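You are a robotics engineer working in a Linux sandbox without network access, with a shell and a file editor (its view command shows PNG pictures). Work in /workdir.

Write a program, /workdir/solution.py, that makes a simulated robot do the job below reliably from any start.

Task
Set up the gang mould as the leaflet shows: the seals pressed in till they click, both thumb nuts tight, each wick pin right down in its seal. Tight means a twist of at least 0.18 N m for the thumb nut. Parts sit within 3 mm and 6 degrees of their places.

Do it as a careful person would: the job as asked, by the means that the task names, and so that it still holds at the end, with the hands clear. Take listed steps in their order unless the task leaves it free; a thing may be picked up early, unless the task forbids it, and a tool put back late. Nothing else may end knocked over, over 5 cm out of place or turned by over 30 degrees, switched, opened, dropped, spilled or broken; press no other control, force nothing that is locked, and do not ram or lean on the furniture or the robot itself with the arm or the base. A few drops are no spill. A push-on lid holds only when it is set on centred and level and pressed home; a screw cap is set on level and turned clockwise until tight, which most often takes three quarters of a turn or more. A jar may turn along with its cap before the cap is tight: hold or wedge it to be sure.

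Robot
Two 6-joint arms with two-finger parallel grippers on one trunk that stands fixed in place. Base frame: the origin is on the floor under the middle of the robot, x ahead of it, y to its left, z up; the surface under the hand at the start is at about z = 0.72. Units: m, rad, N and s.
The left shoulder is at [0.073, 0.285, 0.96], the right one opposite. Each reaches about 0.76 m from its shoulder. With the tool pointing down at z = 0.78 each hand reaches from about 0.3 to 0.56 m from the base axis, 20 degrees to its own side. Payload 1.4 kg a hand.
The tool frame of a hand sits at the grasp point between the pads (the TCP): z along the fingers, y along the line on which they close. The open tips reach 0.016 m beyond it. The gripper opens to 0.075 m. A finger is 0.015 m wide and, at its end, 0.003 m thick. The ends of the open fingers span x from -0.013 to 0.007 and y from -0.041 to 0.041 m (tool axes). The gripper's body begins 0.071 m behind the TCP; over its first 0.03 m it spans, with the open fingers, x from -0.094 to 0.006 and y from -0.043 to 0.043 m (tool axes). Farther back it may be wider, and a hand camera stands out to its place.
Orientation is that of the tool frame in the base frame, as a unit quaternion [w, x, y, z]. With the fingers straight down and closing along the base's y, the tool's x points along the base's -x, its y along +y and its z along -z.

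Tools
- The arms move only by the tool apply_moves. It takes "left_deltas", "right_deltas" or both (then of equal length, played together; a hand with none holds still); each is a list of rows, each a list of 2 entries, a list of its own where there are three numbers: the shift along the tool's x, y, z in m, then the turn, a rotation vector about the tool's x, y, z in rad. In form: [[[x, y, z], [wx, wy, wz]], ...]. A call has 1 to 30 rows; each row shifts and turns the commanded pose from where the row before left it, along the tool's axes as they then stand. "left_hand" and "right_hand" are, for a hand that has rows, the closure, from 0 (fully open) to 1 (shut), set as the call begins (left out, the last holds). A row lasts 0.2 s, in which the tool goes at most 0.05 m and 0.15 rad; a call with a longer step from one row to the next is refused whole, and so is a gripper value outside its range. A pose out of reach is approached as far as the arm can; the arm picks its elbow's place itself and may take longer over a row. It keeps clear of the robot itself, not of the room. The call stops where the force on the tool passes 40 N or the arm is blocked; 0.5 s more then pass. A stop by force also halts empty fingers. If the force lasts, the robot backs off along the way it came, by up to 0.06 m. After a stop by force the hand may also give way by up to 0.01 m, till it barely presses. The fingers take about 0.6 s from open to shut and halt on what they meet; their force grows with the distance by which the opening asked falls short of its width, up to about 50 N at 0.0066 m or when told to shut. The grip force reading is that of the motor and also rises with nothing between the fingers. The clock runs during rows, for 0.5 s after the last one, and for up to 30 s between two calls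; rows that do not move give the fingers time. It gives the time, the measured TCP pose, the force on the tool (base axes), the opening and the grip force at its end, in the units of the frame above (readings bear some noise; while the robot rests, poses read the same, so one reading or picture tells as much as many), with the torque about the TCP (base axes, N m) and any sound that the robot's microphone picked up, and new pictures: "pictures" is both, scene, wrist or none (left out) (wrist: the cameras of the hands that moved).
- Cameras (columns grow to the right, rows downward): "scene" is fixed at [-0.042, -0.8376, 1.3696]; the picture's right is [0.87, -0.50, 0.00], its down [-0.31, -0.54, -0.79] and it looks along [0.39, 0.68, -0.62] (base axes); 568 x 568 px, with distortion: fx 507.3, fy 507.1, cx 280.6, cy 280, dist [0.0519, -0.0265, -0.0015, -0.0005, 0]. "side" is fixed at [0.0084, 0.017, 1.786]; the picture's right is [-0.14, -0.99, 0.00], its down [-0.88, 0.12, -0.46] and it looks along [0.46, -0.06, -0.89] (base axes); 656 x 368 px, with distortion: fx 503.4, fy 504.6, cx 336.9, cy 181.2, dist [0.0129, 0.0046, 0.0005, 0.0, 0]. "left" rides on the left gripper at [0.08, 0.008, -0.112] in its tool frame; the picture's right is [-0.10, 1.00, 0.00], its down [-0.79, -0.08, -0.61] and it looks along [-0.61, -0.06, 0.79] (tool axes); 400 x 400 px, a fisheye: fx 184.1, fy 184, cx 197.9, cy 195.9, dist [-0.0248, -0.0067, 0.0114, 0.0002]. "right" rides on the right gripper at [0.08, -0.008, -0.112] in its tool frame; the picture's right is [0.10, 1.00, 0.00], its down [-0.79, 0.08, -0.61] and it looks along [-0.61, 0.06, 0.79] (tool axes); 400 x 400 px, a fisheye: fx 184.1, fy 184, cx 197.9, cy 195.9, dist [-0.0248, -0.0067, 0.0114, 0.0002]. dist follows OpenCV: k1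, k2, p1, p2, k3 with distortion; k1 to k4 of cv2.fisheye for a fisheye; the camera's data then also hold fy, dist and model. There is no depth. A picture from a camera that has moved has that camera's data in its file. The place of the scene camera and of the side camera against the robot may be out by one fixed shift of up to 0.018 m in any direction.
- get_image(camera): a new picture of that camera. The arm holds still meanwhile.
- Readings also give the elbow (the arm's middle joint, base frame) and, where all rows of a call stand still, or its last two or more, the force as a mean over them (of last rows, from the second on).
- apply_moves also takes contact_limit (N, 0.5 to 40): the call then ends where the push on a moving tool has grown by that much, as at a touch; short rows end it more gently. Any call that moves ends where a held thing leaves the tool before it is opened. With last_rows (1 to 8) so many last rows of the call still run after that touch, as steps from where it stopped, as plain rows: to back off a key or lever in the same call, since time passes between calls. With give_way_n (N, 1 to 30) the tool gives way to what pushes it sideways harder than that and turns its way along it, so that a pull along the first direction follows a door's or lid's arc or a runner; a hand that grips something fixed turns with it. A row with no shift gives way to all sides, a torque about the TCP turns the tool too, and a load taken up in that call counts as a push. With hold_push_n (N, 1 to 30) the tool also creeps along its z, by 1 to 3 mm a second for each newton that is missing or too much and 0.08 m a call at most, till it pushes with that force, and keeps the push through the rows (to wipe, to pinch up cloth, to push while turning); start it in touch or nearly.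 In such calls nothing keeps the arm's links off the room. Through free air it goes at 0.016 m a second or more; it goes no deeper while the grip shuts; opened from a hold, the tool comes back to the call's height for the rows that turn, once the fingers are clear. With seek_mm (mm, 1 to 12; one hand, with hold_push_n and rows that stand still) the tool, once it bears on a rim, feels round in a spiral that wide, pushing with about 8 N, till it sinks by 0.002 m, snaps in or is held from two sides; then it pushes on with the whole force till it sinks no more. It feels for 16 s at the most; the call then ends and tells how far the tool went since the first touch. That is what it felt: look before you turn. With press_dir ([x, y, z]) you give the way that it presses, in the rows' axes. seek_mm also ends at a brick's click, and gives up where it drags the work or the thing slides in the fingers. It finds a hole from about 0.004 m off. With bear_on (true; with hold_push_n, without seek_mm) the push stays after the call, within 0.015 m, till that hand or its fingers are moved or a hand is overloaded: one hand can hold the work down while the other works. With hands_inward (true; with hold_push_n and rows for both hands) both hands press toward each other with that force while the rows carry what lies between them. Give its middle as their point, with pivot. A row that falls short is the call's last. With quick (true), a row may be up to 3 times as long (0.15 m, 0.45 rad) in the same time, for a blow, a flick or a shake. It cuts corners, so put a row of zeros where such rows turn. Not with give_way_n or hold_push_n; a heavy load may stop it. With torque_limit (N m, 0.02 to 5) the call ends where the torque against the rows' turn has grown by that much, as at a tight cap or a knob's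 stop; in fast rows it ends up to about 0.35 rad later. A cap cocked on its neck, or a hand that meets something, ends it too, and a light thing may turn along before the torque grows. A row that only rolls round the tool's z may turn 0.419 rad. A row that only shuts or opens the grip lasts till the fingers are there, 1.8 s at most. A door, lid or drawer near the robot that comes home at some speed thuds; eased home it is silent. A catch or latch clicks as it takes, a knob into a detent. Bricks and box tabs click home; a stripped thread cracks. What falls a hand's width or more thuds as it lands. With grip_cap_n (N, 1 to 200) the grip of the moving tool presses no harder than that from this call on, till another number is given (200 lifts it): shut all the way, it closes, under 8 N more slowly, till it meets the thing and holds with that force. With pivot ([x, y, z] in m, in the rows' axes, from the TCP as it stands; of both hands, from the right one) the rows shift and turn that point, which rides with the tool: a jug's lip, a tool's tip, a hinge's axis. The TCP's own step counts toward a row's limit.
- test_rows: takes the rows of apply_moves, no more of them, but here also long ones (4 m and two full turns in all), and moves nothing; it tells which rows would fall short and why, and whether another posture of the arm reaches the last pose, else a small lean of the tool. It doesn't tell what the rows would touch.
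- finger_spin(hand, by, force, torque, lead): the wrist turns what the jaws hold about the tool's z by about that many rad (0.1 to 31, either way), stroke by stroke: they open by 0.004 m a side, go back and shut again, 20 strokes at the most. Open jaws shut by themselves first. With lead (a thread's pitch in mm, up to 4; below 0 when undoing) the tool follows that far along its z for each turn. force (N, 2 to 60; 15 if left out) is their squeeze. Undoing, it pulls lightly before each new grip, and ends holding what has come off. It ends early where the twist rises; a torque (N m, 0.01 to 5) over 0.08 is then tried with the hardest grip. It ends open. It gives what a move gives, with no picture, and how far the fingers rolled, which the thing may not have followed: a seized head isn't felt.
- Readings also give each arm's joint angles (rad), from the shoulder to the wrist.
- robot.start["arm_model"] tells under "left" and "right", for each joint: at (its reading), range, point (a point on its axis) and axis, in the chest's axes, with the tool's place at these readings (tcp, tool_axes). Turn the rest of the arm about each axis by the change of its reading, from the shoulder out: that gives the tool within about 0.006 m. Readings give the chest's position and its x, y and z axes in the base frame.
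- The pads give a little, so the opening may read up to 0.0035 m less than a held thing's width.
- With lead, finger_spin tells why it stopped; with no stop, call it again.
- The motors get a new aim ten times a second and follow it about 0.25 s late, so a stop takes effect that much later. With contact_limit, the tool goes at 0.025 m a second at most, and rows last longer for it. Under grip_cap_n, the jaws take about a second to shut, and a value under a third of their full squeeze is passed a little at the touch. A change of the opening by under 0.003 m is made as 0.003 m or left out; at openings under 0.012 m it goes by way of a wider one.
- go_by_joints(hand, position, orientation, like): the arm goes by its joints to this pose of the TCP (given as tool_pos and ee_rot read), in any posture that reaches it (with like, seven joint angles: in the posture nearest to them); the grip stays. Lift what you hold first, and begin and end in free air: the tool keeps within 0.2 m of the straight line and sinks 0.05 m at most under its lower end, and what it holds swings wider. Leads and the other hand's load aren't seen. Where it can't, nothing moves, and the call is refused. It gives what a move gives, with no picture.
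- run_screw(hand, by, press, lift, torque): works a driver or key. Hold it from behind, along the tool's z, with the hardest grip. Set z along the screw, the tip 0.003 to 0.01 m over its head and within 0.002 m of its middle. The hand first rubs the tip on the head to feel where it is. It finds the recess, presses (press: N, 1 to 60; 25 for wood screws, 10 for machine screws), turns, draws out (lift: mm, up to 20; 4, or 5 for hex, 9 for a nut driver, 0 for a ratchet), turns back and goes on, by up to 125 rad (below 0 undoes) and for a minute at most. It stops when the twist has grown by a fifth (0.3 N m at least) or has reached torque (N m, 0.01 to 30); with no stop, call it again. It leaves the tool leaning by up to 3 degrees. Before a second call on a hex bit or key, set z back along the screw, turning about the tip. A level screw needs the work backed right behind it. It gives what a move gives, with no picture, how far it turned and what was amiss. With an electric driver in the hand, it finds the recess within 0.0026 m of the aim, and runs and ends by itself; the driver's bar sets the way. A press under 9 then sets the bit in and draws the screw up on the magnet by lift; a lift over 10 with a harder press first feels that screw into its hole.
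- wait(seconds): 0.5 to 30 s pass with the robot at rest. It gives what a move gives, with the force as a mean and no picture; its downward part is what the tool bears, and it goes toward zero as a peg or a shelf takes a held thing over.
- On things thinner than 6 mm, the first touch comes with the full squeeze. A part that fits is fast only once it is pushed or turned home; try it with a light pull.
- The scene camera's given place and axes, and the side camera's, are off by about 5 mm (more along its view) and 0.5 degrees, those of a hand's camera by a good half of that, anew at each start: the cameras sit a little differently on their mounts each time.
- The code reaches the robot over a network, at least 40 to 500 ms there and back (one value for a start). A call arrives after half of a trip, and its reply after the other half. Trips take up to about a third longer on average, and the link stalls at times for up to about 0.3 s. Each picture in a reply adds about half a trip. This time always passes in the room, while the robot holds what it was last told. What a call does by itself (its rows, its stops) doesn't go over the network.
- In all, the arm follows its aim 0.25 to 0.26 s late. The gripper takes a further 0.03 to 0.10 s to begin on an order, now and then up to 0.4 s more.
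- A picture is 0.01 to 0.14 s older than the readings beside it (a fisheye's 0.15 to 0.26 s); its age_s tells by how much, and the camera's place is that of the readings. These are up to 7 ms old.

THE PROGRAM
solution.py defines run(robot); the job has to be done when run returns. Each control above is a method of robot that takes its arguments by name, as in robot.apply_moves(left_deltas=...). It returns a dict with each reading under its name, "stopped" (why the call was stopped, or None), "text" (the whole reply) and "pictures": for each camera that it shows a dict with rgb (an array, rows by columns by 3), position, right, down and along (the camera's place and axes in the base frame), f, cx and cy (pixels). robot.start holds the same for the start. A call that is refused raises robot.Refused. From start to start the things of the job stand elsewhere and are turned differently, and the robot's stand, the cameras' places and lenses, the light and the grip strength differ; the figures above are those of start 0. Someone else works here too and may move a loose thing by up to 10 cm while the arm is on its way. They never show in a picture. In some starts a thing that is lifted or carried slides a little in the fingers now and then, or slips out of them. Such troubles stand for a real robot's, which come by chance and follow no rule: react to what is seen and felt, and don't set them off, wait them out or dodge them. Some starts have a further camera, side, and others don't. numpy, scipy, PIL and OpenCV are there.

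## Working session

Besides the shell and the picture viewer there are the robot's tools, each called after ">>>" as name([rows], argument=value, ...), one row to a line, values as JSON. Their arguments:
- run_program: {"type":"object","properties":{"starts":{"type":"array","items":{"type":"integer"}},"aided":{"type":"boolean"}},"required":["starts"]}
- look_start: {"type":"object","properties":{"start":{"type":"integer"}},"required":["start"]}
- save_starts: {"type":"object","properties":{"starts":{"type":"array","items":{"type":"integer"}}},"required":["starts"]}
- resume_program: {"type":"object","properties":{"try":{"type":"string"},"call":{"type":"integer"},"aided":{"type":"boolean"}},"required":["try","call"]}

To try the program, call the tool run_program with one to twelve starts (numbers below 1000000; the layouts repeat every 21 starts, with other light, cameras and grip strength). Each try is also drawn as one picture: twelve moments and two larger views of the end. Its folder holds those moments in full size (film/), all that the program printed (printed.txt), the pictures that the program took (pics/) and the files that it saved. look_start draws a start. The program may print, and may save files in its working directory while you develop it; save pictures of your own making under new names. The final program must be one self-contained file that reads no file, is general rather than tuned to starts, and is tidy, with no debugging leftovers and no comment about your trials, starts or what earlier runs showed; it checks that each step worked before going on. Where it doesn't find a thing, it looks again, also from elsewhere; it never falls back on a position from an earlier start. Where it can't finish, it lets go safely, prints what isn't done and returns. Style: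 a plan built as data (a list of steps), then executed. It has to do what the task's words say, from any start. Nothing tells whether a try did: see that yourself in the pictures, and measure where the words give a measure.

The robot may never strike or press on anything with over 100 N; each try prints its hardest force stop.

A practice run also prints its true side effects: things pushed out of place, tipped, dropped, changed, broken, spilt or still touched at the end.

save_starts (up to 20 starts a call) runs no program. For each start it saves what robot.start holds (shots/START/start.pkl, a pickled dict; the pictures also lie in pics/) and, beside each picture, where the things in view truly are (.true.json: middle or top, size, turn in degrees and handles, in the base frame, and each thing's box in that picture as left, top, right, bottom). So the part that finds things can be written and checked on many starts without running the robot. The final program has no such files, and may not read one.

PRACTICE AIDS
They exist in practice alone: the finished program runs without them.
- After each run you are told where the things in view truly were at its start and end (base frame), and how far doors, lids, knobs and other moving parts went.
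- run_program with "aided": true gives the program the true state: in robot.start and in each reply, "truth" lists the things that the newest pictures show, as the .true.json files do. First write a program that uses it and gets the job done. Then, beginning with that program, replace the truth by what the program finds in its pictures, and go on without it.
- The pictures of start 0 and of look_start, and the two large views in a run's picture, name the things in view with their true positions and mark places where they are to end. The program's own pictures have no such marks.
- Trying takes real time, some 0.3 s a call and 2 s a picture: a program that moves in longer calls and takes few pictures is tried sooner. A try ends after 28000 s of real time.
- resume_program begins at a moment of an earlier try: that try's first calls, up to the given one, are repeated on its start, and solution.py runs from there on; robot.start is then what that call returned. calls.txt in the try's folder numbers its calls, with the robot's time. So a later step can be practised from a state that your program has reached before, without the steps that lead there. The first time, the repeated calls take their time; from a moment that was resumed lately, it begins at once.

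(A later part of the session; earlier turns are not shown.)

```bash
cd /workdir && cat s/a_geometry.py s/b_shapes.py
```

```text
"""Sets up the gang mould: seals, tubes, clamp plate, thumb nuts, caps and wick pins.

Each hand first calibrates its camera against its own fingers, and its arm against the plate and the base.
Every part is then found in pictures, picked up, measured in the hand, steered into its place and checked.
Poses are 4x4 matrices in the base frame; units are m, rad and N.
"""
from dataclasses import dataclass, field
from itertools import product

import cv2
import numpy as np
from scipy.ndimage import gaussian_filter1d
from scipy.spatial.transform import Rotation

# ---------------------------------------------------------------- geometry

X, Y, Z = np.eye(3)
MM = 0.001
DEG = np.pi / 180
TABLE = 0.72


class Trouble(Exception):
    """An action did not work out; the text says how."""


def turn(axis, angle):
    """Rotation about axis 0, 1 or 2, for one angle or an array of them."""
    angle = np.asarray(angle, float)
    T = np.broadcast_to(np.eye(4), angle.shape + (4, 4)).copy()
    i, j = (axis + 1) % 3, (axis + 2) % 3
    T[..., i, i] = T[..., j, j] = np.cos(angle)
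    T[..., j, i] = np.sin(angle)
    T[..., i, j] = -np.sin(angle)
    return T


def shift(vector):
    vector = np.asarray(vector, float)
    T = np.broadcast_to(np.eye(4), vector.shape[:-1] + (4, 4)).copy()
    T[..., :3, 3] = vector
    return T


def rigid(six):
    """The pose that a shift and a rotation vector stand for."""
    six = np.array(six, float)
    T = shift(six[..., :3])
    T[..., :3, :3] = Rotation.from_rotvec(six[..., 3:]).as_matrix()
    return T


def six_of(T):
    return np.concatenate([T[..., :3, 3], Rotation.from_matrix(T[..., :3, :3]).as_rotvec()], -1)


inv = np.linalg.inv


def norm(vectors):
    return np.linalg.norm(vectors, axis=-1)


def place_of(T):
    return T[..., :3, 3]


def carry(T, points):
    """Points of a frame, seen from outside it; T may be a stack of poses."""
    points = np.asarray(points, float)
    if points.ndim == 1:
        return T[..., :3, :3] @ points + place_of(T)
    return points @ np.swapaxes(T[..., :3, :3], -1, -2) + place_of(T)[..., None, :]


def standing(x, y, z=TABLE, yaw=0.0):
    return shift(np.stack(np.broadcast_arrays(x, y, z), -1)) @ turn(2, yaw)


def yaw_of(T):
    return np.arctan2(T[..., 1, 0], T[..., 0, 0])


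def tilt_of(T):
    return np.arccos(np.clip(T[..., 2, 2], -1, 1))


def spread(xy, z, tilt, yaw):
    """Covariance of a pose from its standard deviations."""
    return np.diag(np.square([xy, xy, z, tilt, tilt, yaw]))


# ---------------------------------------------------------------- the arm's kinematics

SHOULDER = {"left": np.array([0.06, 0.3, 0.96]), "right": np.array([0.06, -0.3, 0.96])}
UPPER_ARM, FOREARM, FOREARM_BEND = 0.264, np.hypot(0.245, 0.06), np.arctan2(0.06, 0.245)
LINKS = shift([[0, 0, 0], [0.02, 0, 0], [0, 0, UPPER_ARM], [0.245, 0, 0.06], [0, 0, -0.074], [0, 0, 0]])
JOINT_AXES = (2, 1, 1, 1, 0, 2)
JOINT_ZEROS = np.array([0, 0, 1, 1, 0, 0]) * np.pi / 2
JOINT_LIMITS = np.array([[-2.0, -1.536, 0.035, -1.536, -1.536, -2.059], [2.0, 2.059, 3.054, 1.536, 1.536, 2.059]])
JOINT_STIFFNESS = np.array([80, 80, 80, 10, 10, 10.0])
FINGERS_DOWN = turn(1, np.pi)
FLANGE_TO_TOOL = FINGERS_DOWN @ shift([0.044, 0, 0.1663])


def leaning(yaw, pitch):
    """Tool orientation: the fingers point `pitch` off the vertical toward `yaw` and close on a level line."""
    return turn(2, yaw) @ turn(1, -np.asarray(pitch)) @ FINGERS_DOWN


def joint_frames(side, q):
    """The frames of the six joints, then the tool's."""
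    T, frames = shift(SHOULDER[side]), []
    for j in range(6):
        T = T @ LINKS[j] @ turn(JOINT_AXES[j], q[..., j] - JOINT_ZEROS[j])
        frames.append(T)
    return frames + [T @ FLANGE_TO_TOOL]


def forward(side, q):
    return joint_frames(side, q)[-1]


def inverse(side, T):
    """Joint angles for tool poses; NaN where a pose is too far away."""
    flange = T @ inv(FLANGE_TO_TOOL)
    wrist = place_of(flange) - SHOULDER[side]
    azimuth = np.arctan2(wrist[..., 1], wrist[..., 0])
    local = turn(2, -azimuth) @ flange
    pitch = np.arctan2(-local[..., 0, 2], local[..., 2, 2])
    roll = np.arcsin(np.clip(-local[..., 1, 2], -1, 1))
    spin = np.arctan2(local[..., 1, 0], local[..., 1, 1])
    out = norm(wrist[..., :2]) - 0.074 * np.sin(pitch) - 0.02
    up = wrist[..., 2] + 0.074 * np.cos(pitch)
    cosine = (out ** 2 + up ** 2 - UPPER_ARM ** 2 - FOREARM ** 2) / (2 * UPPER_ARM * FOREARM)
    bend = np.arccos(np.where(abs(cosine) < 1, cosine, np.nan))
    lift = np.arctan2(out, up) - np.arctan2(FOREARM * np.sin(bend), UPPER_ARM + FOREARM * np.cos(bend))
    elbow = bend + FOREARM_BEND
    return np.stack([azimuth, lift, elbow, np.pi - lift - elbow - pitch, roll, spin], -1)


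def joint_room(q):
    """How far the joints are from their limits and from a stretched elbow; negative if out of reach."""
    room = np.minimum(q - JOINT_LIMITS[0], JOINT_LIMITS[1] - q).min(-1)
    return np.nan_to_num(np.minimum(room, (q[..., 2] - FOREARM_BEND - 0.2) / 2), nan=-1.0)


def levers(side, q, point):
    """Motion of a point that rides on the tool (three rows) and the tool's turn (three rows) per joint."""
    frames = joint_frames(side, q)
    axes = np.stack([frames[j][..., :3, JOINT_AXES[j]] for j in range(6)], -2)
    pivots = np.stack([place_of(frame) for frame in frames[:6]], -2)
    return np.swapaxes(np.concatenate([np.cross(axes, point[..., None, :] - pivots), axes], -1), -1, -2)


# ---------------------------------------------------------------- shapes of the parts and of the hand

PLAIN = np.zeros(3)  # an edge with any change of colour; the others name the colour that lies inside it
BLUISH = np.array([-1, 0, 1]) / np.sqrt(2)
REDDISH = np.array([1, -2, 0]) / np.sqrt(5)
GREENISH = np.array([-1, 1, 0]) / np.sqrt(2)
BRASSY = np.array([0, 0, -1])
DARK = -np.ones(3) / np.sqrt(3)
ANY, FAR, NEAR = 0, -1, 1  # an edge counts from all sides, or only on the side away from or toward the camera


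def edge_rows(points, tangents, outwards, tint, side):
    columns = [points, tangents, outwards, tint, [side]]
    return np.hstack([np.broadcast_to(c, (len(points), np.shape(c)[-1])) for c in columns])


def rim(radius, z, tint, side=ANY, y=0.0, count=32):
    """A level circle; with a negative radius it is the rim of a hole."""
    angles = (np.arange(count) + 0.5) * 2 * np.pi / count
    out = np.stack([np.cos(angles), np.sin(angles), 0 * angles], 1)
    return edge_rows([0, y, z] + abs(radius) * out, np.cross(Z, out), np.sign(radius) * out, tint, side)


def stroke(a, b, outward, tint, side=ANY, step=0.005):
    a, b = np.array(a, float), np.array(b, float)
    count = max(2, round(norm(b - a) / step))
    points = a + (np.arange(count)[:, None] + 0.5) / count * (b - a)
    return edge_rows(points, (b - a) / norm(b - a), outward, tint, side)


def border(hx, hy, z, tint, side=ANY, corner=0.006):
    """A level rectangle without its corners."""
    return np.vstack([stroke([s * hx, corner - hy, z], [s * hx, hy - corner, z], s * X, tint, side) for s in (-1, 1)]
                     + [stroke([corner - hx, s * hy, z], [hx - corner, s * hy, z], s * Y, tint, side, 0.003)
                        for s in (-1, 1)])


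def drum(radius, z0, z1, y=0.0):
    return [0, y, 0, 0, radius, z0, z1]


def block(hx, hy, z0, z1, x=0.0, y=0.0):
    return [x, y, hx, hy, 0, z0, z1]


class Shape:
    """A rigid thing in its own frame, whose origin is the middle of its foot.

    `solids` (drums and blocks) give its bulk. `edges` and `flanks` (radius, z0, z1, y, tint of a round wall)
    give what a camera sees of it.
    """

    def __init__(self, solids, edges=(), flanks=()):
        self.solids = np.array(solids, float).reshape(-1, 7)
        self.edges = np.vstack([np.zeros((0, 13)), *edges])
        self.flanks = list(flanks)

    def distance(self, points):
        """Signed distance of points from the bulk."""
        p, s = points[..., None, :], self.solids
        dx, dy = abs(p[..., 0] - s[:, 0]) - s[:, 2], abs(p[..., 1] - s[:, 1]) - s[:, 3]
        out = np.hypot(np.maximum(dx, 0), np.maximum(dy, 0)) + np.minimum(np.maximum(dx, dy), 0) - s[:, 4]
        up = np.maximum(s[:, 5] - p[..., 2], p[..., 2] - s[:, 6])
        return (np.hypot(np.maximum(out, 0), np.maximum(up, 0)) + np.minimum(np.maximum(out, up), 0)).min(-1)

    def hides(self, eye, points, margin=0.0):
        """Which of the points lie behind one of the drums."""
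        drums = self.solids[self.solids[:, 4] > 0]
        ray = (points - eye)[:, None]
        rise = np.where(abs(ray[..., 2]) < 1e-6, 1e-6, ray[..., 2])
        a, b = (drums[:, 5] - margin - eye[2]) / rise, (drums[:, 6] + margin - eye[2]) / rise
        first, last = np.maximum(np.minimum(a, b), 0), np.minimum(np.maximum(a, b), 1)
        axis, flat = drums[:, :2] - eye[:2], ray[..., :2]
        nearest = np.clip((axis * flat).sum(-1) / ((flat ** 2).sum(-1) + 1e-12), first, last)
        return ((first < last) & (norm(nearest[..., None] * flat - axis) < drums[:, 4] + margin)).any(1)

    def outline(self, eye):
        """The edges that can be seen from a point."""
        facing = ((eye - self.edges[:, :3]) * self.edges[:, 6:9]).sum(1)
        rows = [self.edges[facing * self.edges[:, 12] >= 0]]
        for radius, z0, z1, y, tint in self.flanks:
            dx, dy = eye[0], eye[1] - y
            if np.hypot(dx, dy) > 1.2 * radius:
                for angle in np.arctan2(dy, dx) + np.array([-1, 1]) * np.arccos(radius / np.hypot(dx, dy)):
                    out = np.array([np.cos(angle), np.sin(angle), 0])
                    rows.append(stroke([0, y, z0] + radius * out, [0, y, z1] + radius * out, out, tint, step=0.003))
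        rows = np.vstack(rows)
        return rows[~self.hides(eye, rows[:, :3], -0.3 * MM)]


POCKETS = (np.arange(4) - 1.5) * 0.054
POSTS = np.array([-0.14, 0.14])
BASE_TOP, POST_TOP, STUD_TOP = 0.016, 0.0965, 0.1335
PLATE_REST = TABLE + 0.012

BASE = Shape([block(0.04, 0.16, 0, BASE_TOP)] + [drum(0.01, 0, POST_TOP, y) for y in POSTS]
             + [drum(0.004, POST_TOP, STUD_TOP, y) for y in POSTS],
             [border(0.0402, 0.1599, BASE_TOP, BLUISH)]
             + [rim(-0.0199, BASE_TOP, PLAIN, y=y, count=24) for y in POCKETS])
PLATE = Shape([block(0.028, 0.158, 0, 0.008)],
              [border(0.0278, 0.1578, 0.008, BLUISH, FAR)]
              + [rim(-0.0195, 0.008, BLUISH, FAR, y, 24) for y in POCKETS]
              + [rim(-0.0041, 0.008, BLUISH, FAR, y, 8) for y in POSTS])
SEAL = Shape([drum(0.019, 0, 0.008), drum(0.0155, 0.008, 0.018)],
             [rim(0.019, 0, REDDISH, NEAR), rim(0.019, 0.008, REDDISH, FAR), rim(0.015, 0.018, REDDISH, FAR)],
             [(0.019, 0, 0.008, 0, REDDISH)])
TUBE = Shape([drum(0.019, 0, 0.104), drum(0.023, 0.074, 0.077)],
             [rim(-0.0165, 0.104, -DARK), rim(0.019, 0.104, PLAIN, FAR), rim(0.023, 0.077, PLAIN)],
             [(0.019, 0.078, 0.103, 0, PLAIN), (0.019, 0.002, 0.072, 0, PLAIN)])
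CAP = Shape([drum(0.023, 0, 0.015)],
            [rim(0.023, 0, GREENISH, NEAR), rim(0.023, 0.015, GREENISH, FAR)], [(0.023, 0, 0.015, 0, GREENISH)])
NUT = Shape([drum(0.015, 0.008, 0.02), drum(0.009, 0, 0.008)],
            [rim(0.015, 0.008, BRASSY, NEAR), rim(0.015, 0.02, BRASSY, FAR), rim(-0.004, 0.02, -DARK, count=12)],
            [(0.015, 0.008, 0.02, 0, BRASSY)])
PIN = Shape([drum(0.0065, 0.128, 0.146), drum(0.0015, 0, 0.128)],
            [rim(0.0065, 0.128, DARK, NEAR, count=12), rim(0.0065, 0.146, DARK, FAR, count=12)],
            [(0.0065, 0.128, 0.146, 0, DARK)])
RACK = Shape([block(0.014, 0.09, 0, 0.04)])
RACK_HOLES = (np.arange(4) - 1.5) * 0.046
LEAFLET_LEAN = turn(1, 30 * DEG)
LEAFLET = Shape([block(0.1, 0.214, 0, 0.297, x=0.1)],
                [stroke(-0.2126 * Y, 0.2126 * Y, -Z, BLUISH, step=0.01)]
                + [stroke(s * 0.2126 * Y, s * 0.2126 * Y + 0.09 * Z, s * Y, BLUISH) for s in (-1, 1)])

# A finger from its tip to its root: z, thickness and front edge, in the tool frame.
FINGER = MM * np.array([[16, 2.4, -4], [14, 2.6, -5.5], [7, 3.9, -11.5], [0, 5.1, -17.2], [-7, 6.2, -22.1],
                        [-14, 7.7, -26.5], [-22, 11, -31.6], [-34, 15.9, -39.5], [-46, 20.8, -66], [-56, 24, -92],
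                        [-71, 24, -94]])
FINGER_BACK = 0.0064
CAMERA_MOUNT = {
    side: np.array([[0.0976 * s, -0.78694, -0.60926, 0.0801], [0.99522, 0.0773 * s, 0.05965 * s, y],
                    [0, -0.61217, 0.79072, z], [0, 0, 0, 1]])
    for side, s, y, z in (("left", -1, 0.0086, -0.1117), ("right", 1, -0.0069, -0.112))}


def finger_shape(opening):
    """The dark outline of both fingers as the hand's own camera sees it."""
    edges = []
    for s in (-1, 1):
        outer = [[FINGER_BACK - 0.0087 * z, s * (opening / 2 + thick), z] for z, thick, _ in FINGER[1:9]]
        inner = [[x * MM, s * opening / 2, z * MM]
                 for x, z in ((-6.84, 12), (-14.32, 4), (-21.47, -6), (-28.93, -18), (-38.14, -32))]
        for line, outward in ((outer, s * Y), (inner, -s * Y)):
            edges += [stroke(a, b, outward, DARK, step=0.0025) for a, b in zip(line, line[1:])]
    return Shape([], edges)


def hand_pieces(opening):
    """Corner points of convex pieces that make up the hand."""
    pieces = [np.array(list(product((-0.094, 0.012), (-0.05, 0.05), (-0.069, -0.101)))),
              np.array(list(product((-0.075, -0.012), (-0.033, 0.033), (-0.101, -0.22))))]
    for s, upper in product((-1, 1), range(1, len(FINGER))):
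        pieces.append(np.array([[x, s * (opening / 2 + y), z] for z, thick, front in FINGER[upper - 1:upper + 1]
                                for x in (front, FINGER_BACK) for y in (0, thick)]))
    return pieces


def hand_balls(opening):
    """Balls (x, y, z, radius) that fill the hand, with some margin on all but the fingers."""
    balls = [[x, s * (opening / 2 + thick / 2), z - 0.001, thick / 2] for s in (-1, 1) for z, thick, front in FINGER[1:-1]
             for x in np.linspace(front + thick / 2, FINGER_BACK - thick / 2, 4)]
    balls += [[x, y, -0.086, 0.022] for x in (-0.079, -0.044, -0.008) for y in (-0.033, 0, 0.033)]
    balls += [[-0.044, 0, z, 0.038] for z in (-0.125, -0.165, -0.205, -0.24)] + [[-0.09, 0, -0.175, 0.04]]
    balls += [[0.015, 0, -0.12, 0.02], [0.05, 0, -0.125, 0.02], [0.088, 0, -0.118, 0.027]]
    return np.array(balls)
```

```bash
cd /workdir && cat s/c_vision.py s/d_arm.py s/e_finding.py
```

```text
# ---------------------------------------------------------------- pictures


class View:
    """A picture of a hand camera, with the arm's joints at that moment and the camera's pose."""

    def __init__(self, picture, side, q, opening):
        self.rgb = np.asarray(picture["rgb"], np.uint8)
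        self.focal = np.array([picture["f"], picture["fy"]])
        self.centre = np.array([picture["cx"], picture["cy"]])
        self.bend = np.r_[np.array(picture["dist"])[::-1], 1]
        self.side, self.q, self.opening = side, q, opening
        self.pose = forward(side, q) @ CAMERA_MOUNT[side]
        self.clear = np.zeros(self.rgb.shape[:2], np.uint8)
        half = len(self.clear) // 2
        cv2.circle(self.clear, (half, half), half - 6, 1, -1)

    def mask_hand(self, mount):
        """Marks the pixels that the hand itself covers."""
        hand = np.zeros_like(self.clear)
        for corners in hand_pieces(self.opening):
            mix = np.linspace(0, 1, 5)[:, None, None, None]
            points = (mix * corners[:, None] + (1 - mix) * corners).reshape(-1, 3)
            pixels = self.lens(carry(inv(mount), points))
            cv2.fillConvexPoly(hand, cv2.convexHull(np.round(pixels).astype(np.int32)), 1)
        self.clear[cv2.dilate(hand, np.ones((5, 5), np.uint8)) > 0] = 0

    def lens(self, points):
        off_axis = np.hypot(points[..., 0], points[..., 1]) + 1e-12
        angle = np.minimum(np.arctan2(off_axis, points[..., 2]), 1.7)
        scale = angle * np.polyval(self.bend, angle ** 2) / off_axis
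        return points[..., :2] * scale[..., None] * self.focal + self.centre

    def project(self, points):
        return self.lens((points - self.eye) @ self.pose[:3, :3])

    @property
    def eye(self):
        return place_of(self.pose)

    def shows(self, pixels):
        column, row = np.moveaxis(np.clip(np.round(pixels).astype(int), 0, len(self.clear) - 1), -1, 0)
        return self.clear[row, column] > 0

    def sample(self, pixels):
        """Colours at a two-dimensional array of pixel positions."""
        return cv2.remap(self.rgb.astype(np.float32), pixels.astype(np.float32), None, cv2.INTER_CUBIC,
                         borderMode=cv2.BORDER_REPLICATE)


@dataclass
class Match:
    """A fitted pose, its covariance, the number of edge points in view and the share of them that fit."""
    pose: np.ndarray
    covariance: np.ndarray
    count: int
    support: float


def edge_offsets(view, pixels, normals, tints, scale):
    """How far along its normal each edge point finds its edge in the picture, and how strong that edge is."""
    steps = np.arange(-max(4, 2.5 * scale), max(4, 2.5 * scale) + 0.1, 0.5)
    across = pixels[:, None] + steps[:, None] * normals[:, None]
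    along = (normals[:, ::-1] * [-1, 1])[:, None]
    colours = sum(view.sample(across + k * along) for k in (-1, 0, 1)) / 3
    slope = -2 * gaussian_filter1d(colours, 1.2, axis=1, order=1)
    response = np.where(tints.any(1)[:, None], np.einsum("nsc,nc->ns", slope, tints), norm(slope))
    before, here, after = response[:, :-2], response[:, 1:-1], response[:, 2:]
    peaks = np.where((here > before) & (here >= after) & (here > 2), here, 0)
    best = np.arange(len(peaks)), np.argmax(np.sqrt(peaks) * np.exp(-(steps[1:-1] / scale) ** 2 / 2), 1)
    curve = np.minimum(before[best] - 2 * here[best] + after[best], -1e-6)
    offsets = steps[1:-1][best[1]] + 0.25 * (before[best] - after[best]) / curve
    return np.where(peaks[best] > 0, offsets, 9.0), peaks[best]


def visible_edges(view, shape, pose, blockers):
    """Points, tangents, outward directions and tints of the edges that a view should show."""
    rows = shape.outline(carry(inv(pose), view.eye))
    points = carry(pose, rows[:, :3])
    keep = view.shows(view.project(points))
    for other, where in blockers:
        keep &= ~other.hides(carry(inv(where), view.eye), carry(inv(where), points), 1.5 * MM)
    return points[keep], rows[keep, 3:6] @ pose[:3, :3].T, rows[keep, 6:9] @ pose[:3, :3].T, rows[keep, 9:12]


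def fit(views, things, covariance, scales, frame=None, blockers=()):
    """Moves (shape, pose) pairs as one body till their edges lie on those of the views.

    The covariance tells how far they may move, in `frame` (by default that of the first). `scales` are
    the widths in pixels of the successive searches. Returns where that frame went.
    """
    frame = things[0][1] if frame is None else frame
    stiffness, six = inv(covariance), np.zeros(6)
    for scale in scales:
        moved = frame @ rigid(six)
        slopes, offsets, strengths = [np.zeros((0, 6))], [np.zeros(0)], [np.zeros(0)]
        for view, (shape, pose) in product(views, things):
            points, tangents, outwards, tints = visible_edges(view, shape, moved @ inv(frame) @ pose, blockers)
            if not len(points):
                continue
            pixels = view.project(points)
            flow = np.stack([view.project(points + 1e-5 * axis) - pixels for axis in (X, Y, Z)], -1) / 1e-5
            normals = np.einsum("nij,nj->ni", flow, tangents)[:, ::-1] * [-1, 1]
            normals *= (np.sign(np.einsum("ni,nij,nj->n", normals, flow, outwards)) / (norm(normals) + 1e-9))[:, None]
            offset, strength = edge_offsets(view, pixels, normals, tints, scale)
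            pull = np.einsum("ni,nij->nj", normals, flow) @ frame[:3, :3]
            slopes.append(np.hstack([pull, np.cross((points - place_of(moved)) @ frame[:3, :3], pull)]))
            offsets.append(offset)
            strengths.append(strength)
        slopes, offsets, strengths = map(np.concatenate, (slopes, offsets, strengths))
        step = np.zeros(6)
        for _ in range(5):
            misfit = (offsets - slopes @ step) / (0.5 * scale)
            weighted = slopes.T * strengths / (strengths + 6) / (1 + misfit ** 2) ** 2 / (0.5 * scale) ** 2
            step = np.linalg.solve(weighted @ slopes + stiffness, weighted @ offsets - stiffness @ six)
        six = six + step
    fitting = (strengths > 3) & (abs(offsets - slopes @ step) < 0.7)
    return Match(frame @ rigid(six), inv(weighted @ slopes + stiffness), len(fitting),
                 fitting.sum() / max(len(fitting), 1))


def contrast(views, shape, poses, reach=3 * MM, most=120):
    """For each trial pose, how well the shape's tinted edges show in the views, from -1 to 1."""
    total, count = np.zeros(len(poses)), np.full(len(poses), 10.0)
    for view in views:
        rows = shape.outline(carry(inv(poses[len(poses) // 2]), view.eye))
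        rows = rows[rows[:, 9:12].any(1)]
        rows = rows[::len(rows) // most + 1]
        inside, outside = (view.project(carry(poses, rows[:, :3] + s * reach * rows[:, 6:9])) for s in (-1, 1))
        seen = view.shows(inside) & view.shows(outside)
        total += (np.tanh(((view.sample(inside) - view.sample(outside)) * rows[:, 9:12]).sum(-1) / 20) * seen).sum(1)
        count += seen.sum(1)
    return total / count


# ---------------------------------------------------------------- one arm

STILL = [[0, 0, 0], [0, 0, 0]]
FULL_OPENING = 0.075
SHAKE = 0.012 * (-0.7) ** np.arange(6)[:, None] * np.array([1, 1, -1, 1, 1, 1])
ERROR_MEAN = np.array([0] * 6 + [0.026, 0, 0.09] + [0, 0, -0.003] + [0, 0, -0.003, 0, 0, 0])
ERROR_SPREAD = np.array([0.06, 0.02, 0.02] + [0.06] * 3 + [0.015, 0.015, 0.04] + [0.03, 0.03, 0.005]
                        + [0.001, 0.001, 0.002] + [0.005] * 3)


class Arm:
    """Moves one arm, and keeps a model of where its hand truly is for given readings.

    `errors` holds the joints' offsets (6), their sag under the hand's weight (3), a shift of the whole
    arm (3) and of the hand on its wrist (6).
    """

    def __init__(self, robot, side):
        self.robot, self.side = robot, side
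        self.reading = robot.start
        self.aim = self.q
        self.closure = 0.0
        self.mount = CAMERA_MOUNT[side]
        self.errors = ERROR_MEAN
        self.sightings = []
        self.nearby = np.eye(4)

    @property
    def q(self):
        w, x, y, z = self.reading[self.side + "_ee_rot"]
        T = shift(self.reading[self.side + "_tool_pos"])
        T[:3, :3] = Rotation.from_quat([x, y, z, w]).as_matrix()
        return inverse(self.side, T)

    @property
    def opening(self):
        return self.reading[self.side + "_gripper_width"]

    def joint_errors(self, q, errors):
        weight = -levers(self.side, q, carry(forward(self.side, q), [-0.044, 0, -0.12]))[..., 2, :]
        return errors[:6] + weight * np.r_[0, errors[6:9], 0, 0]

    def modelled_tool(self, q, errors):
        return shift(errors[9:12]) @ forward(self.side, q + self.joint_errors(q, errors)) @ rigid(errors[12:])

    def tool(self, q=None):
        """The true pose of the tool."""
        return self.nearby @ self.modelled_tool(self.q if q is None else q, self.errors)

    def camera(self, q=None):
        return self.tool(q) @ self.mount

    def joints_for(self, tool):
        """The readings at which the tool truly has these poses."""
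        q = inverse(self.side, inv(self.nearby @ shift(self.errors[9:12])) @ tool @ inv(rigid(self.errors[12:])))
        return q - self.joint_errors(q, self.errors)

    def calibrate_mount(self, views):
        """Finds the camera's place on the hand from the outline of the fingers."""
        for view in views:
            view.pose = self.mount
        match = fit(views, [(finger_shape(views[0].opening), np.eye(4))], spread(0.003, 0.003, 0.005, 0.005),
                    (8, 6, 4, 3, 2, 1.5, 1, 1), frame=self.mount)
        self.mount = self.mount @ inv(match.pose) @ self.mount
        for view in views:
            view.pose = self.camera(view.q)
            view.mask_hand(self.mount)

    def calibrate(self):
        """Fits `errors` to the camera poses that were measured in pictures."""
        q, measured, noise = (np.array(column) for column in zip(*self.sightings))
        play = np.diag(np.square([0.002, 0.0015, 0.0015, 0.003, 0.002, 0.002]))
        for _ in range(5):
            back = inv(self.modelled_tool(q, self.errors) @ self.mount)
            misfit = six_of(back @ measured)
            slope = np.stack([six_of(back @ self.modelled_tool(q, self.errors + 1e-5 * step) @ self.mount) / 1e-5
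                              for step in np.eye(18)], -1)
            weight = inv(2 * noise + slope[..., :6] @ play @ np.swapaxes(slope[..., :6], 1, 2))
            size = np.einsum("ni,nij,nj->n", misfit, weight, misfit)
            weight /= (1 + size / max(12, 2 * np.median(size)))[:, None, None] ** 2
            pull = np.swapaxes(slope, 1, 2) @ weight
            self.errors = self.errors + np.linalg.solve(
                (pull @ slope).sum(0) + np.diag(ERROR_SPREAD ** -2),
                np.einsum("nij,nj->i", pull, misfit) - (self.errors - ERROR_MEAN) / ERROR_SPREAD ** 2)

    def send(self, rows, **options):
        options.update({self.side + "_deltas": rows, self.side + "_hand": self.closure})
        self.reading = self.robot.apply_moves(**options)
        return self.reading

    def play(self, aims, rest=0, **options):
        """Gives the motors one aim per row."""
        poses = forward(self.side, np.vstack([self.aim, aims] + [aims[-1]] * rest))
        rows = six_of(inv(poses[:-1]) @ poses[1:]).reshape(-1, 2, 3).tolist()
        for first in range(0, len(rows), 30):
            reply = self.send(rows[first:first + 30], **options)
            halted = reply["stopped"] or next((key for key in reply if "as far as" in key), None)
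            if halted:
                self.aim = self.q
                raise Trouble(f"the {self.side} arm stopped: {halted}")
        self.aim = np.array(aims[-1])

    def glide(self, path, speed=0.2, rest=0):
        """Follows a path of joint angles from the present aim, with a soft start and stop."""
        path = np.vstack([self.aim, path])
        poses = forward(self.side, path)
        steps = six_of(inv(poses[:-1]) @ poses[1:])
        rows = np.r_[0, np.cumsum(np.maximum(norm(steps[:, :3]), 0.33 * norm(steps[:, 3:])) / (0.2 * speed) + 1e-9)]
        count = int(np.ceil(rows[-1])) + (2 if rows[-1] > 2 else 0)
        pace = np.minimum(np.minimum(np.arange(1, count + 1), np.arange(count, 0, -1)), 3)
        marks = np.cumsum(pace) / pace.sum() * rows[-1]
        self.play(np.stack([np.interp(marks, rows, joint) for joint in path.T], 1), rest)

    def anchor(self, q):
        """Goes to these joints by an absolute command, after which the aim is known exactly."""
        T = forward(self.side, q)
        x, y, z, w = Rotation.from_matrix(T[:3, :3]).as_quat().tolist()
        self.reading = self.robot.go_by_joints(hand=self.side, position=place_of(T).tolist(), orientation=[w, x, y, z])
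        self.aim = np.array(q)

    def slide(self, tool, speed=0.08):
        """Takes the tool on a straight line to a true pose."""
        path = self.joints_for(line(self.tool(), tool))
        if (joint_room(path) < -0.07).any():
            raise Trouble(f"the {self.side} hand cannot reach")
        self.glide(path + np.linspace(1, 0, len(path) + 1)[1:, None] * (self.aim - self.q), speed)

    def settle(self, tool, point, tolerance=0.6 * MM, tries=4):
        """Shakes the friction out of the joints till a point of the tool rests where that pose puts it."""
        goal = self.joints_for(tool)
        for attempt in range(tries):
            miss = carry(self.tool(), point) - carry(tool, point)
            note('   settle', attempt, mm(miss), mm(self.q - goal), mm(self.aim - goal))  #D
            if norm(miss * [1, 1, 0.5]) < tolerance:
                break
            aim = self.aim + 0.7 * (goal - self.q) if attempt else self.aim
            self.play(np.vstack([aim + SHAKE, aim]))

    def open_to(self, opening):
        self.closure = float(np.clip(1 - opening / FULL_OPENING, 0, 1))

    def snap(self):
        picture = self.send([STILL], pictures="wrist")["pictures"][self.side]
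        return View(picture, self.side, self.q, self.opening)


# ---------------------------------------------------------------- finding things

CELL = 2 * MM
GRID = np.stack(np.meshgrid(np.arange(0.15, 0.85, CELL), np.arange(-0.68, 0.62, CELL), indexing="ij"), -1)


def top_view(view, z):
    """The picture laid onto a level plane, and which of its cells the picture shows."""
    pixels = view.project(np.concatenate([GRID, np.full(GRID.shape[:2] + (1,), z)], -1))
    return view.sample(pixels), view.shows(pixels)


def find_plate(views):
    """A first pose of the plate on its rest: the blue strip that most views agree on."""
    votes, seen = np.zeros(GRID.shape[:2], np.float32), np.ones(GRID.shape[:2], np.float32)
    for view in views:
        colours, shown = top_view(view, PLATE_REST + 0.008)
        votes += shown & (colours @ BLUISH > 15)
        seen += shown
    best = (0, None)
    for yaw in np.arange(-40, 41, 2) * DEG:
        offsets = np.stack(np.meshgrid(*[np.arange(-90, 91) * CELL] * 2, indexing="ij"), -1)
        local = offsets @ turn(2, yaw)[:2, :2]
        strip = np.exp(-(local[..., 0] / 0.03) ** 2) * (abs(local[..., 1]) < 0.165)
        score = cv2.filter2D(votes / seen, -1, strip / strip.sum(), borderType=cv2.BORDER_CONSTANT)
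        if score.max() > best[0]:
            best = score.max(), standing(*GRID.reshape(-1, 2)[score.argmax()], PLATE_REST, yaw)
    if best[0] < 0.1:
        raise Trouble("the plate is not in view")
    return best[1]


def find_base(views, plate):
    """The grey strip that lies beside the plate."""
    trials = plate @ standing(*np.array(list(product(np.arange(-0.1, 0.28, 0.005), np.arange(-0.1, 0.11, 0.02),
                                                     [TABLE - PLATE_REST], np.arange(-12, 13, 4) * DEG))).T)
    trials = trials[abs(carry(inv(plate), place_of(trials))[:, 0]) > 0.06]
    pose = trials[contrast(views, BASE, trials, 5 * MM, 40).argmax()]
    trials = pose @ standing(*np.array(list(product(np.arange(-4, 5, 2) * MM, np.arange(-60, 61, 3) * MM, [0],
                                                    np.arange(-3, 4) * DEG))).T)
    pose = trials[contrast(views, BASE, trials).argmax()]
    match = fit(views, [(BASE, pose)], spread(0.005, 1e-5, 1e-5, 0.02), (3, 2, 1.5, 1, 1))
    if match.support < 0.3:
        raise Trouble("the base is not in view")
    return match.pose


def aim_roughly(view, shape, pose):
    """Turns a view's camera so that the shape lands on its image."""
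    for reach, step, width in ((8, 1.0, 5 * MM), (1, 0.5, 3 * MM)):
        angles = np.arange(-reach, reach + 0.1, step) * DEG
        turns = rigid([[0, 0, 0, a, b, 0] for a, b in product(angles, angles)])
        best = contrast([view], shape, view.pose @ turns @ inv(view.pose) @ pose, width).argmax()
        view.pose = view.pose @ inv(turns[best])


def sight(view, landmarks, slack, scales, blockers=()):
    """Corrects a view's camera pose by the landmarks in it; `slack` is how far it may be out (m, rad)."""
    match = fit([view], landmarks, spread(slack[0], slack[0], slack[1], slack[1]), scales, view.pose, blockers)
    if match.support < 0.4 or match.count * match.support < 40:
        return None
    view.pose = view.pose @ inv(match.pose) @ view.pose
    return match


def calibrate(arm, views, landmarks, rough):
    """Calibrates an arm by views of landmarks, and gives the views their true poses."""
    arm.sightings = []
    for view in views:
        view.pose = arm.camera(view.q)
        if rough:
            aim_roughly(view, *landmarks[0])
        match = sight(view, landmarks, (0.01, 0.04), (6, 5, 4, 3, 2, 1.5, 1) if rough else (3, 2, 1.5, 1, 1))
        if match:
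            arm.sightings.append((view.q, view.pose, match.covariance))
    if len(arm.sightings) < 3:
        raise Trouble(f"the {arm.side} camera does not show the mould well enough")
    arm.calibrate()
    for view in views:
        view.pose = arm.camera(view.q)
        sight(view, landmarks, (0.001, 0.002), (2, 1.5, 1), ())


def find_leaflet(views, base):
    """The white card that leans behind the base."""
    pose = base
    for xs, ys, yaws, reach in ((np.arange(50, 240, 8), np.arange(-150, 151, 15), np.arange(-15, 16, 3), 8 * MM),
                                (np.arange(-8, 9, 2), np.arange(-15, 16, 3), np.arange(-2, 3), 3 * MM)):
        trials = pose @ standing(*np.array(list(product(xs * MM, ys * MM, [0], yaws * DEG))).T)
        pose = trials[contrast(views, LEAFLET, trials @ LEAFLET_LEAN, reach, 40).argmax()]
    return pose @ LEAFLET_LEAN


def redness(r, g, b):
    return (r - g - 0.45) / 0.3


def greenness(r, g, b):
    return (g - np.maximum(r, b) - 0.02) / 0.1


def brassiness(r, g, b):
    return (g - b - 0.3) / 0.6


def darkness(r, g, b):
    return 5.0 - np.maximum(np.maximum(r, g), b)


def ring_mean(image, radii):
    cells = int(radii[1] / CELL) + 1
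    distance = norm(np.stack(np.meshgrid(*[np.arange(-cells, cells + 1) * CELL] * 2), -1))
    ring = ((distance >= radii[0]) & (distance < radii[1])).astype(np.float32)
    return cv2.filter2D(image.astype(np.float32), -1, ring / ring.sum(), borderType=cv2.BORDER_CONSTANT)


def spot_map(views, colour, z, inner, outer):
    """For each cell, how clearly the views show a round spot of a colour at that height."""
    total, weight = 0, 0.15
    for view in views:
        picture, shown = top_view(view, z)
        marked = np.clip(colour(*np.moveaxis(np.log(np.maximum(picture, 0) + 8), -1, 0)), 0, 1) * shown
        seen_in, seen_out = ring_mean(shown, inner), ring_mean(shown, outer)
        trust = (seen_in > 0.8) * (seen_out > 0.6) / (1 + (norm(GRID - view.eye[:2]) / (view.eye[2] - z)) ** 2)
        spot = ring_mean(marked, inner) / (seen_in + 1e-6) - 1.3 * ring_mean(marked, outer) / (seen_out + 1e-6)
        total, weight = total + trust * spot, weight + trust
    return total / weight


def best_spots(scores, count, floor):
    scores, spots = scores.copy(), []
    while len(spots) < count and scores.max() > floor:
        spots.append(GRID.reshape(-1, 2)[scores.argmax()])
        scores[norm(GRID - spots[-1]) < 0.033] = 0
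    return spots


def find_rack(scores):
    """The place where four pin heads stand in a row."""
    best = (0, None)
    for yaw in np.arange(-30, 31) * DEG:
        holes = carry(turn(2, yaw), RACK_HOLES[:, None] * Y)[:, :2] / CELL
        row = np.min([cv2.warpAffine(scores, np.array([[1, 0, -j], [0, 1, -i]]), scores.shape[::-1]) for i, j in holes], 0)
        if row.max() > best[0]:
            best = row.max(), standing(*GRID.reshape(-1, 2)[row.argmax()], TABLE, yaw)
    if best[0] < 0.2:
        raise Trouble("the pins are not in view")
    return best[1]
```

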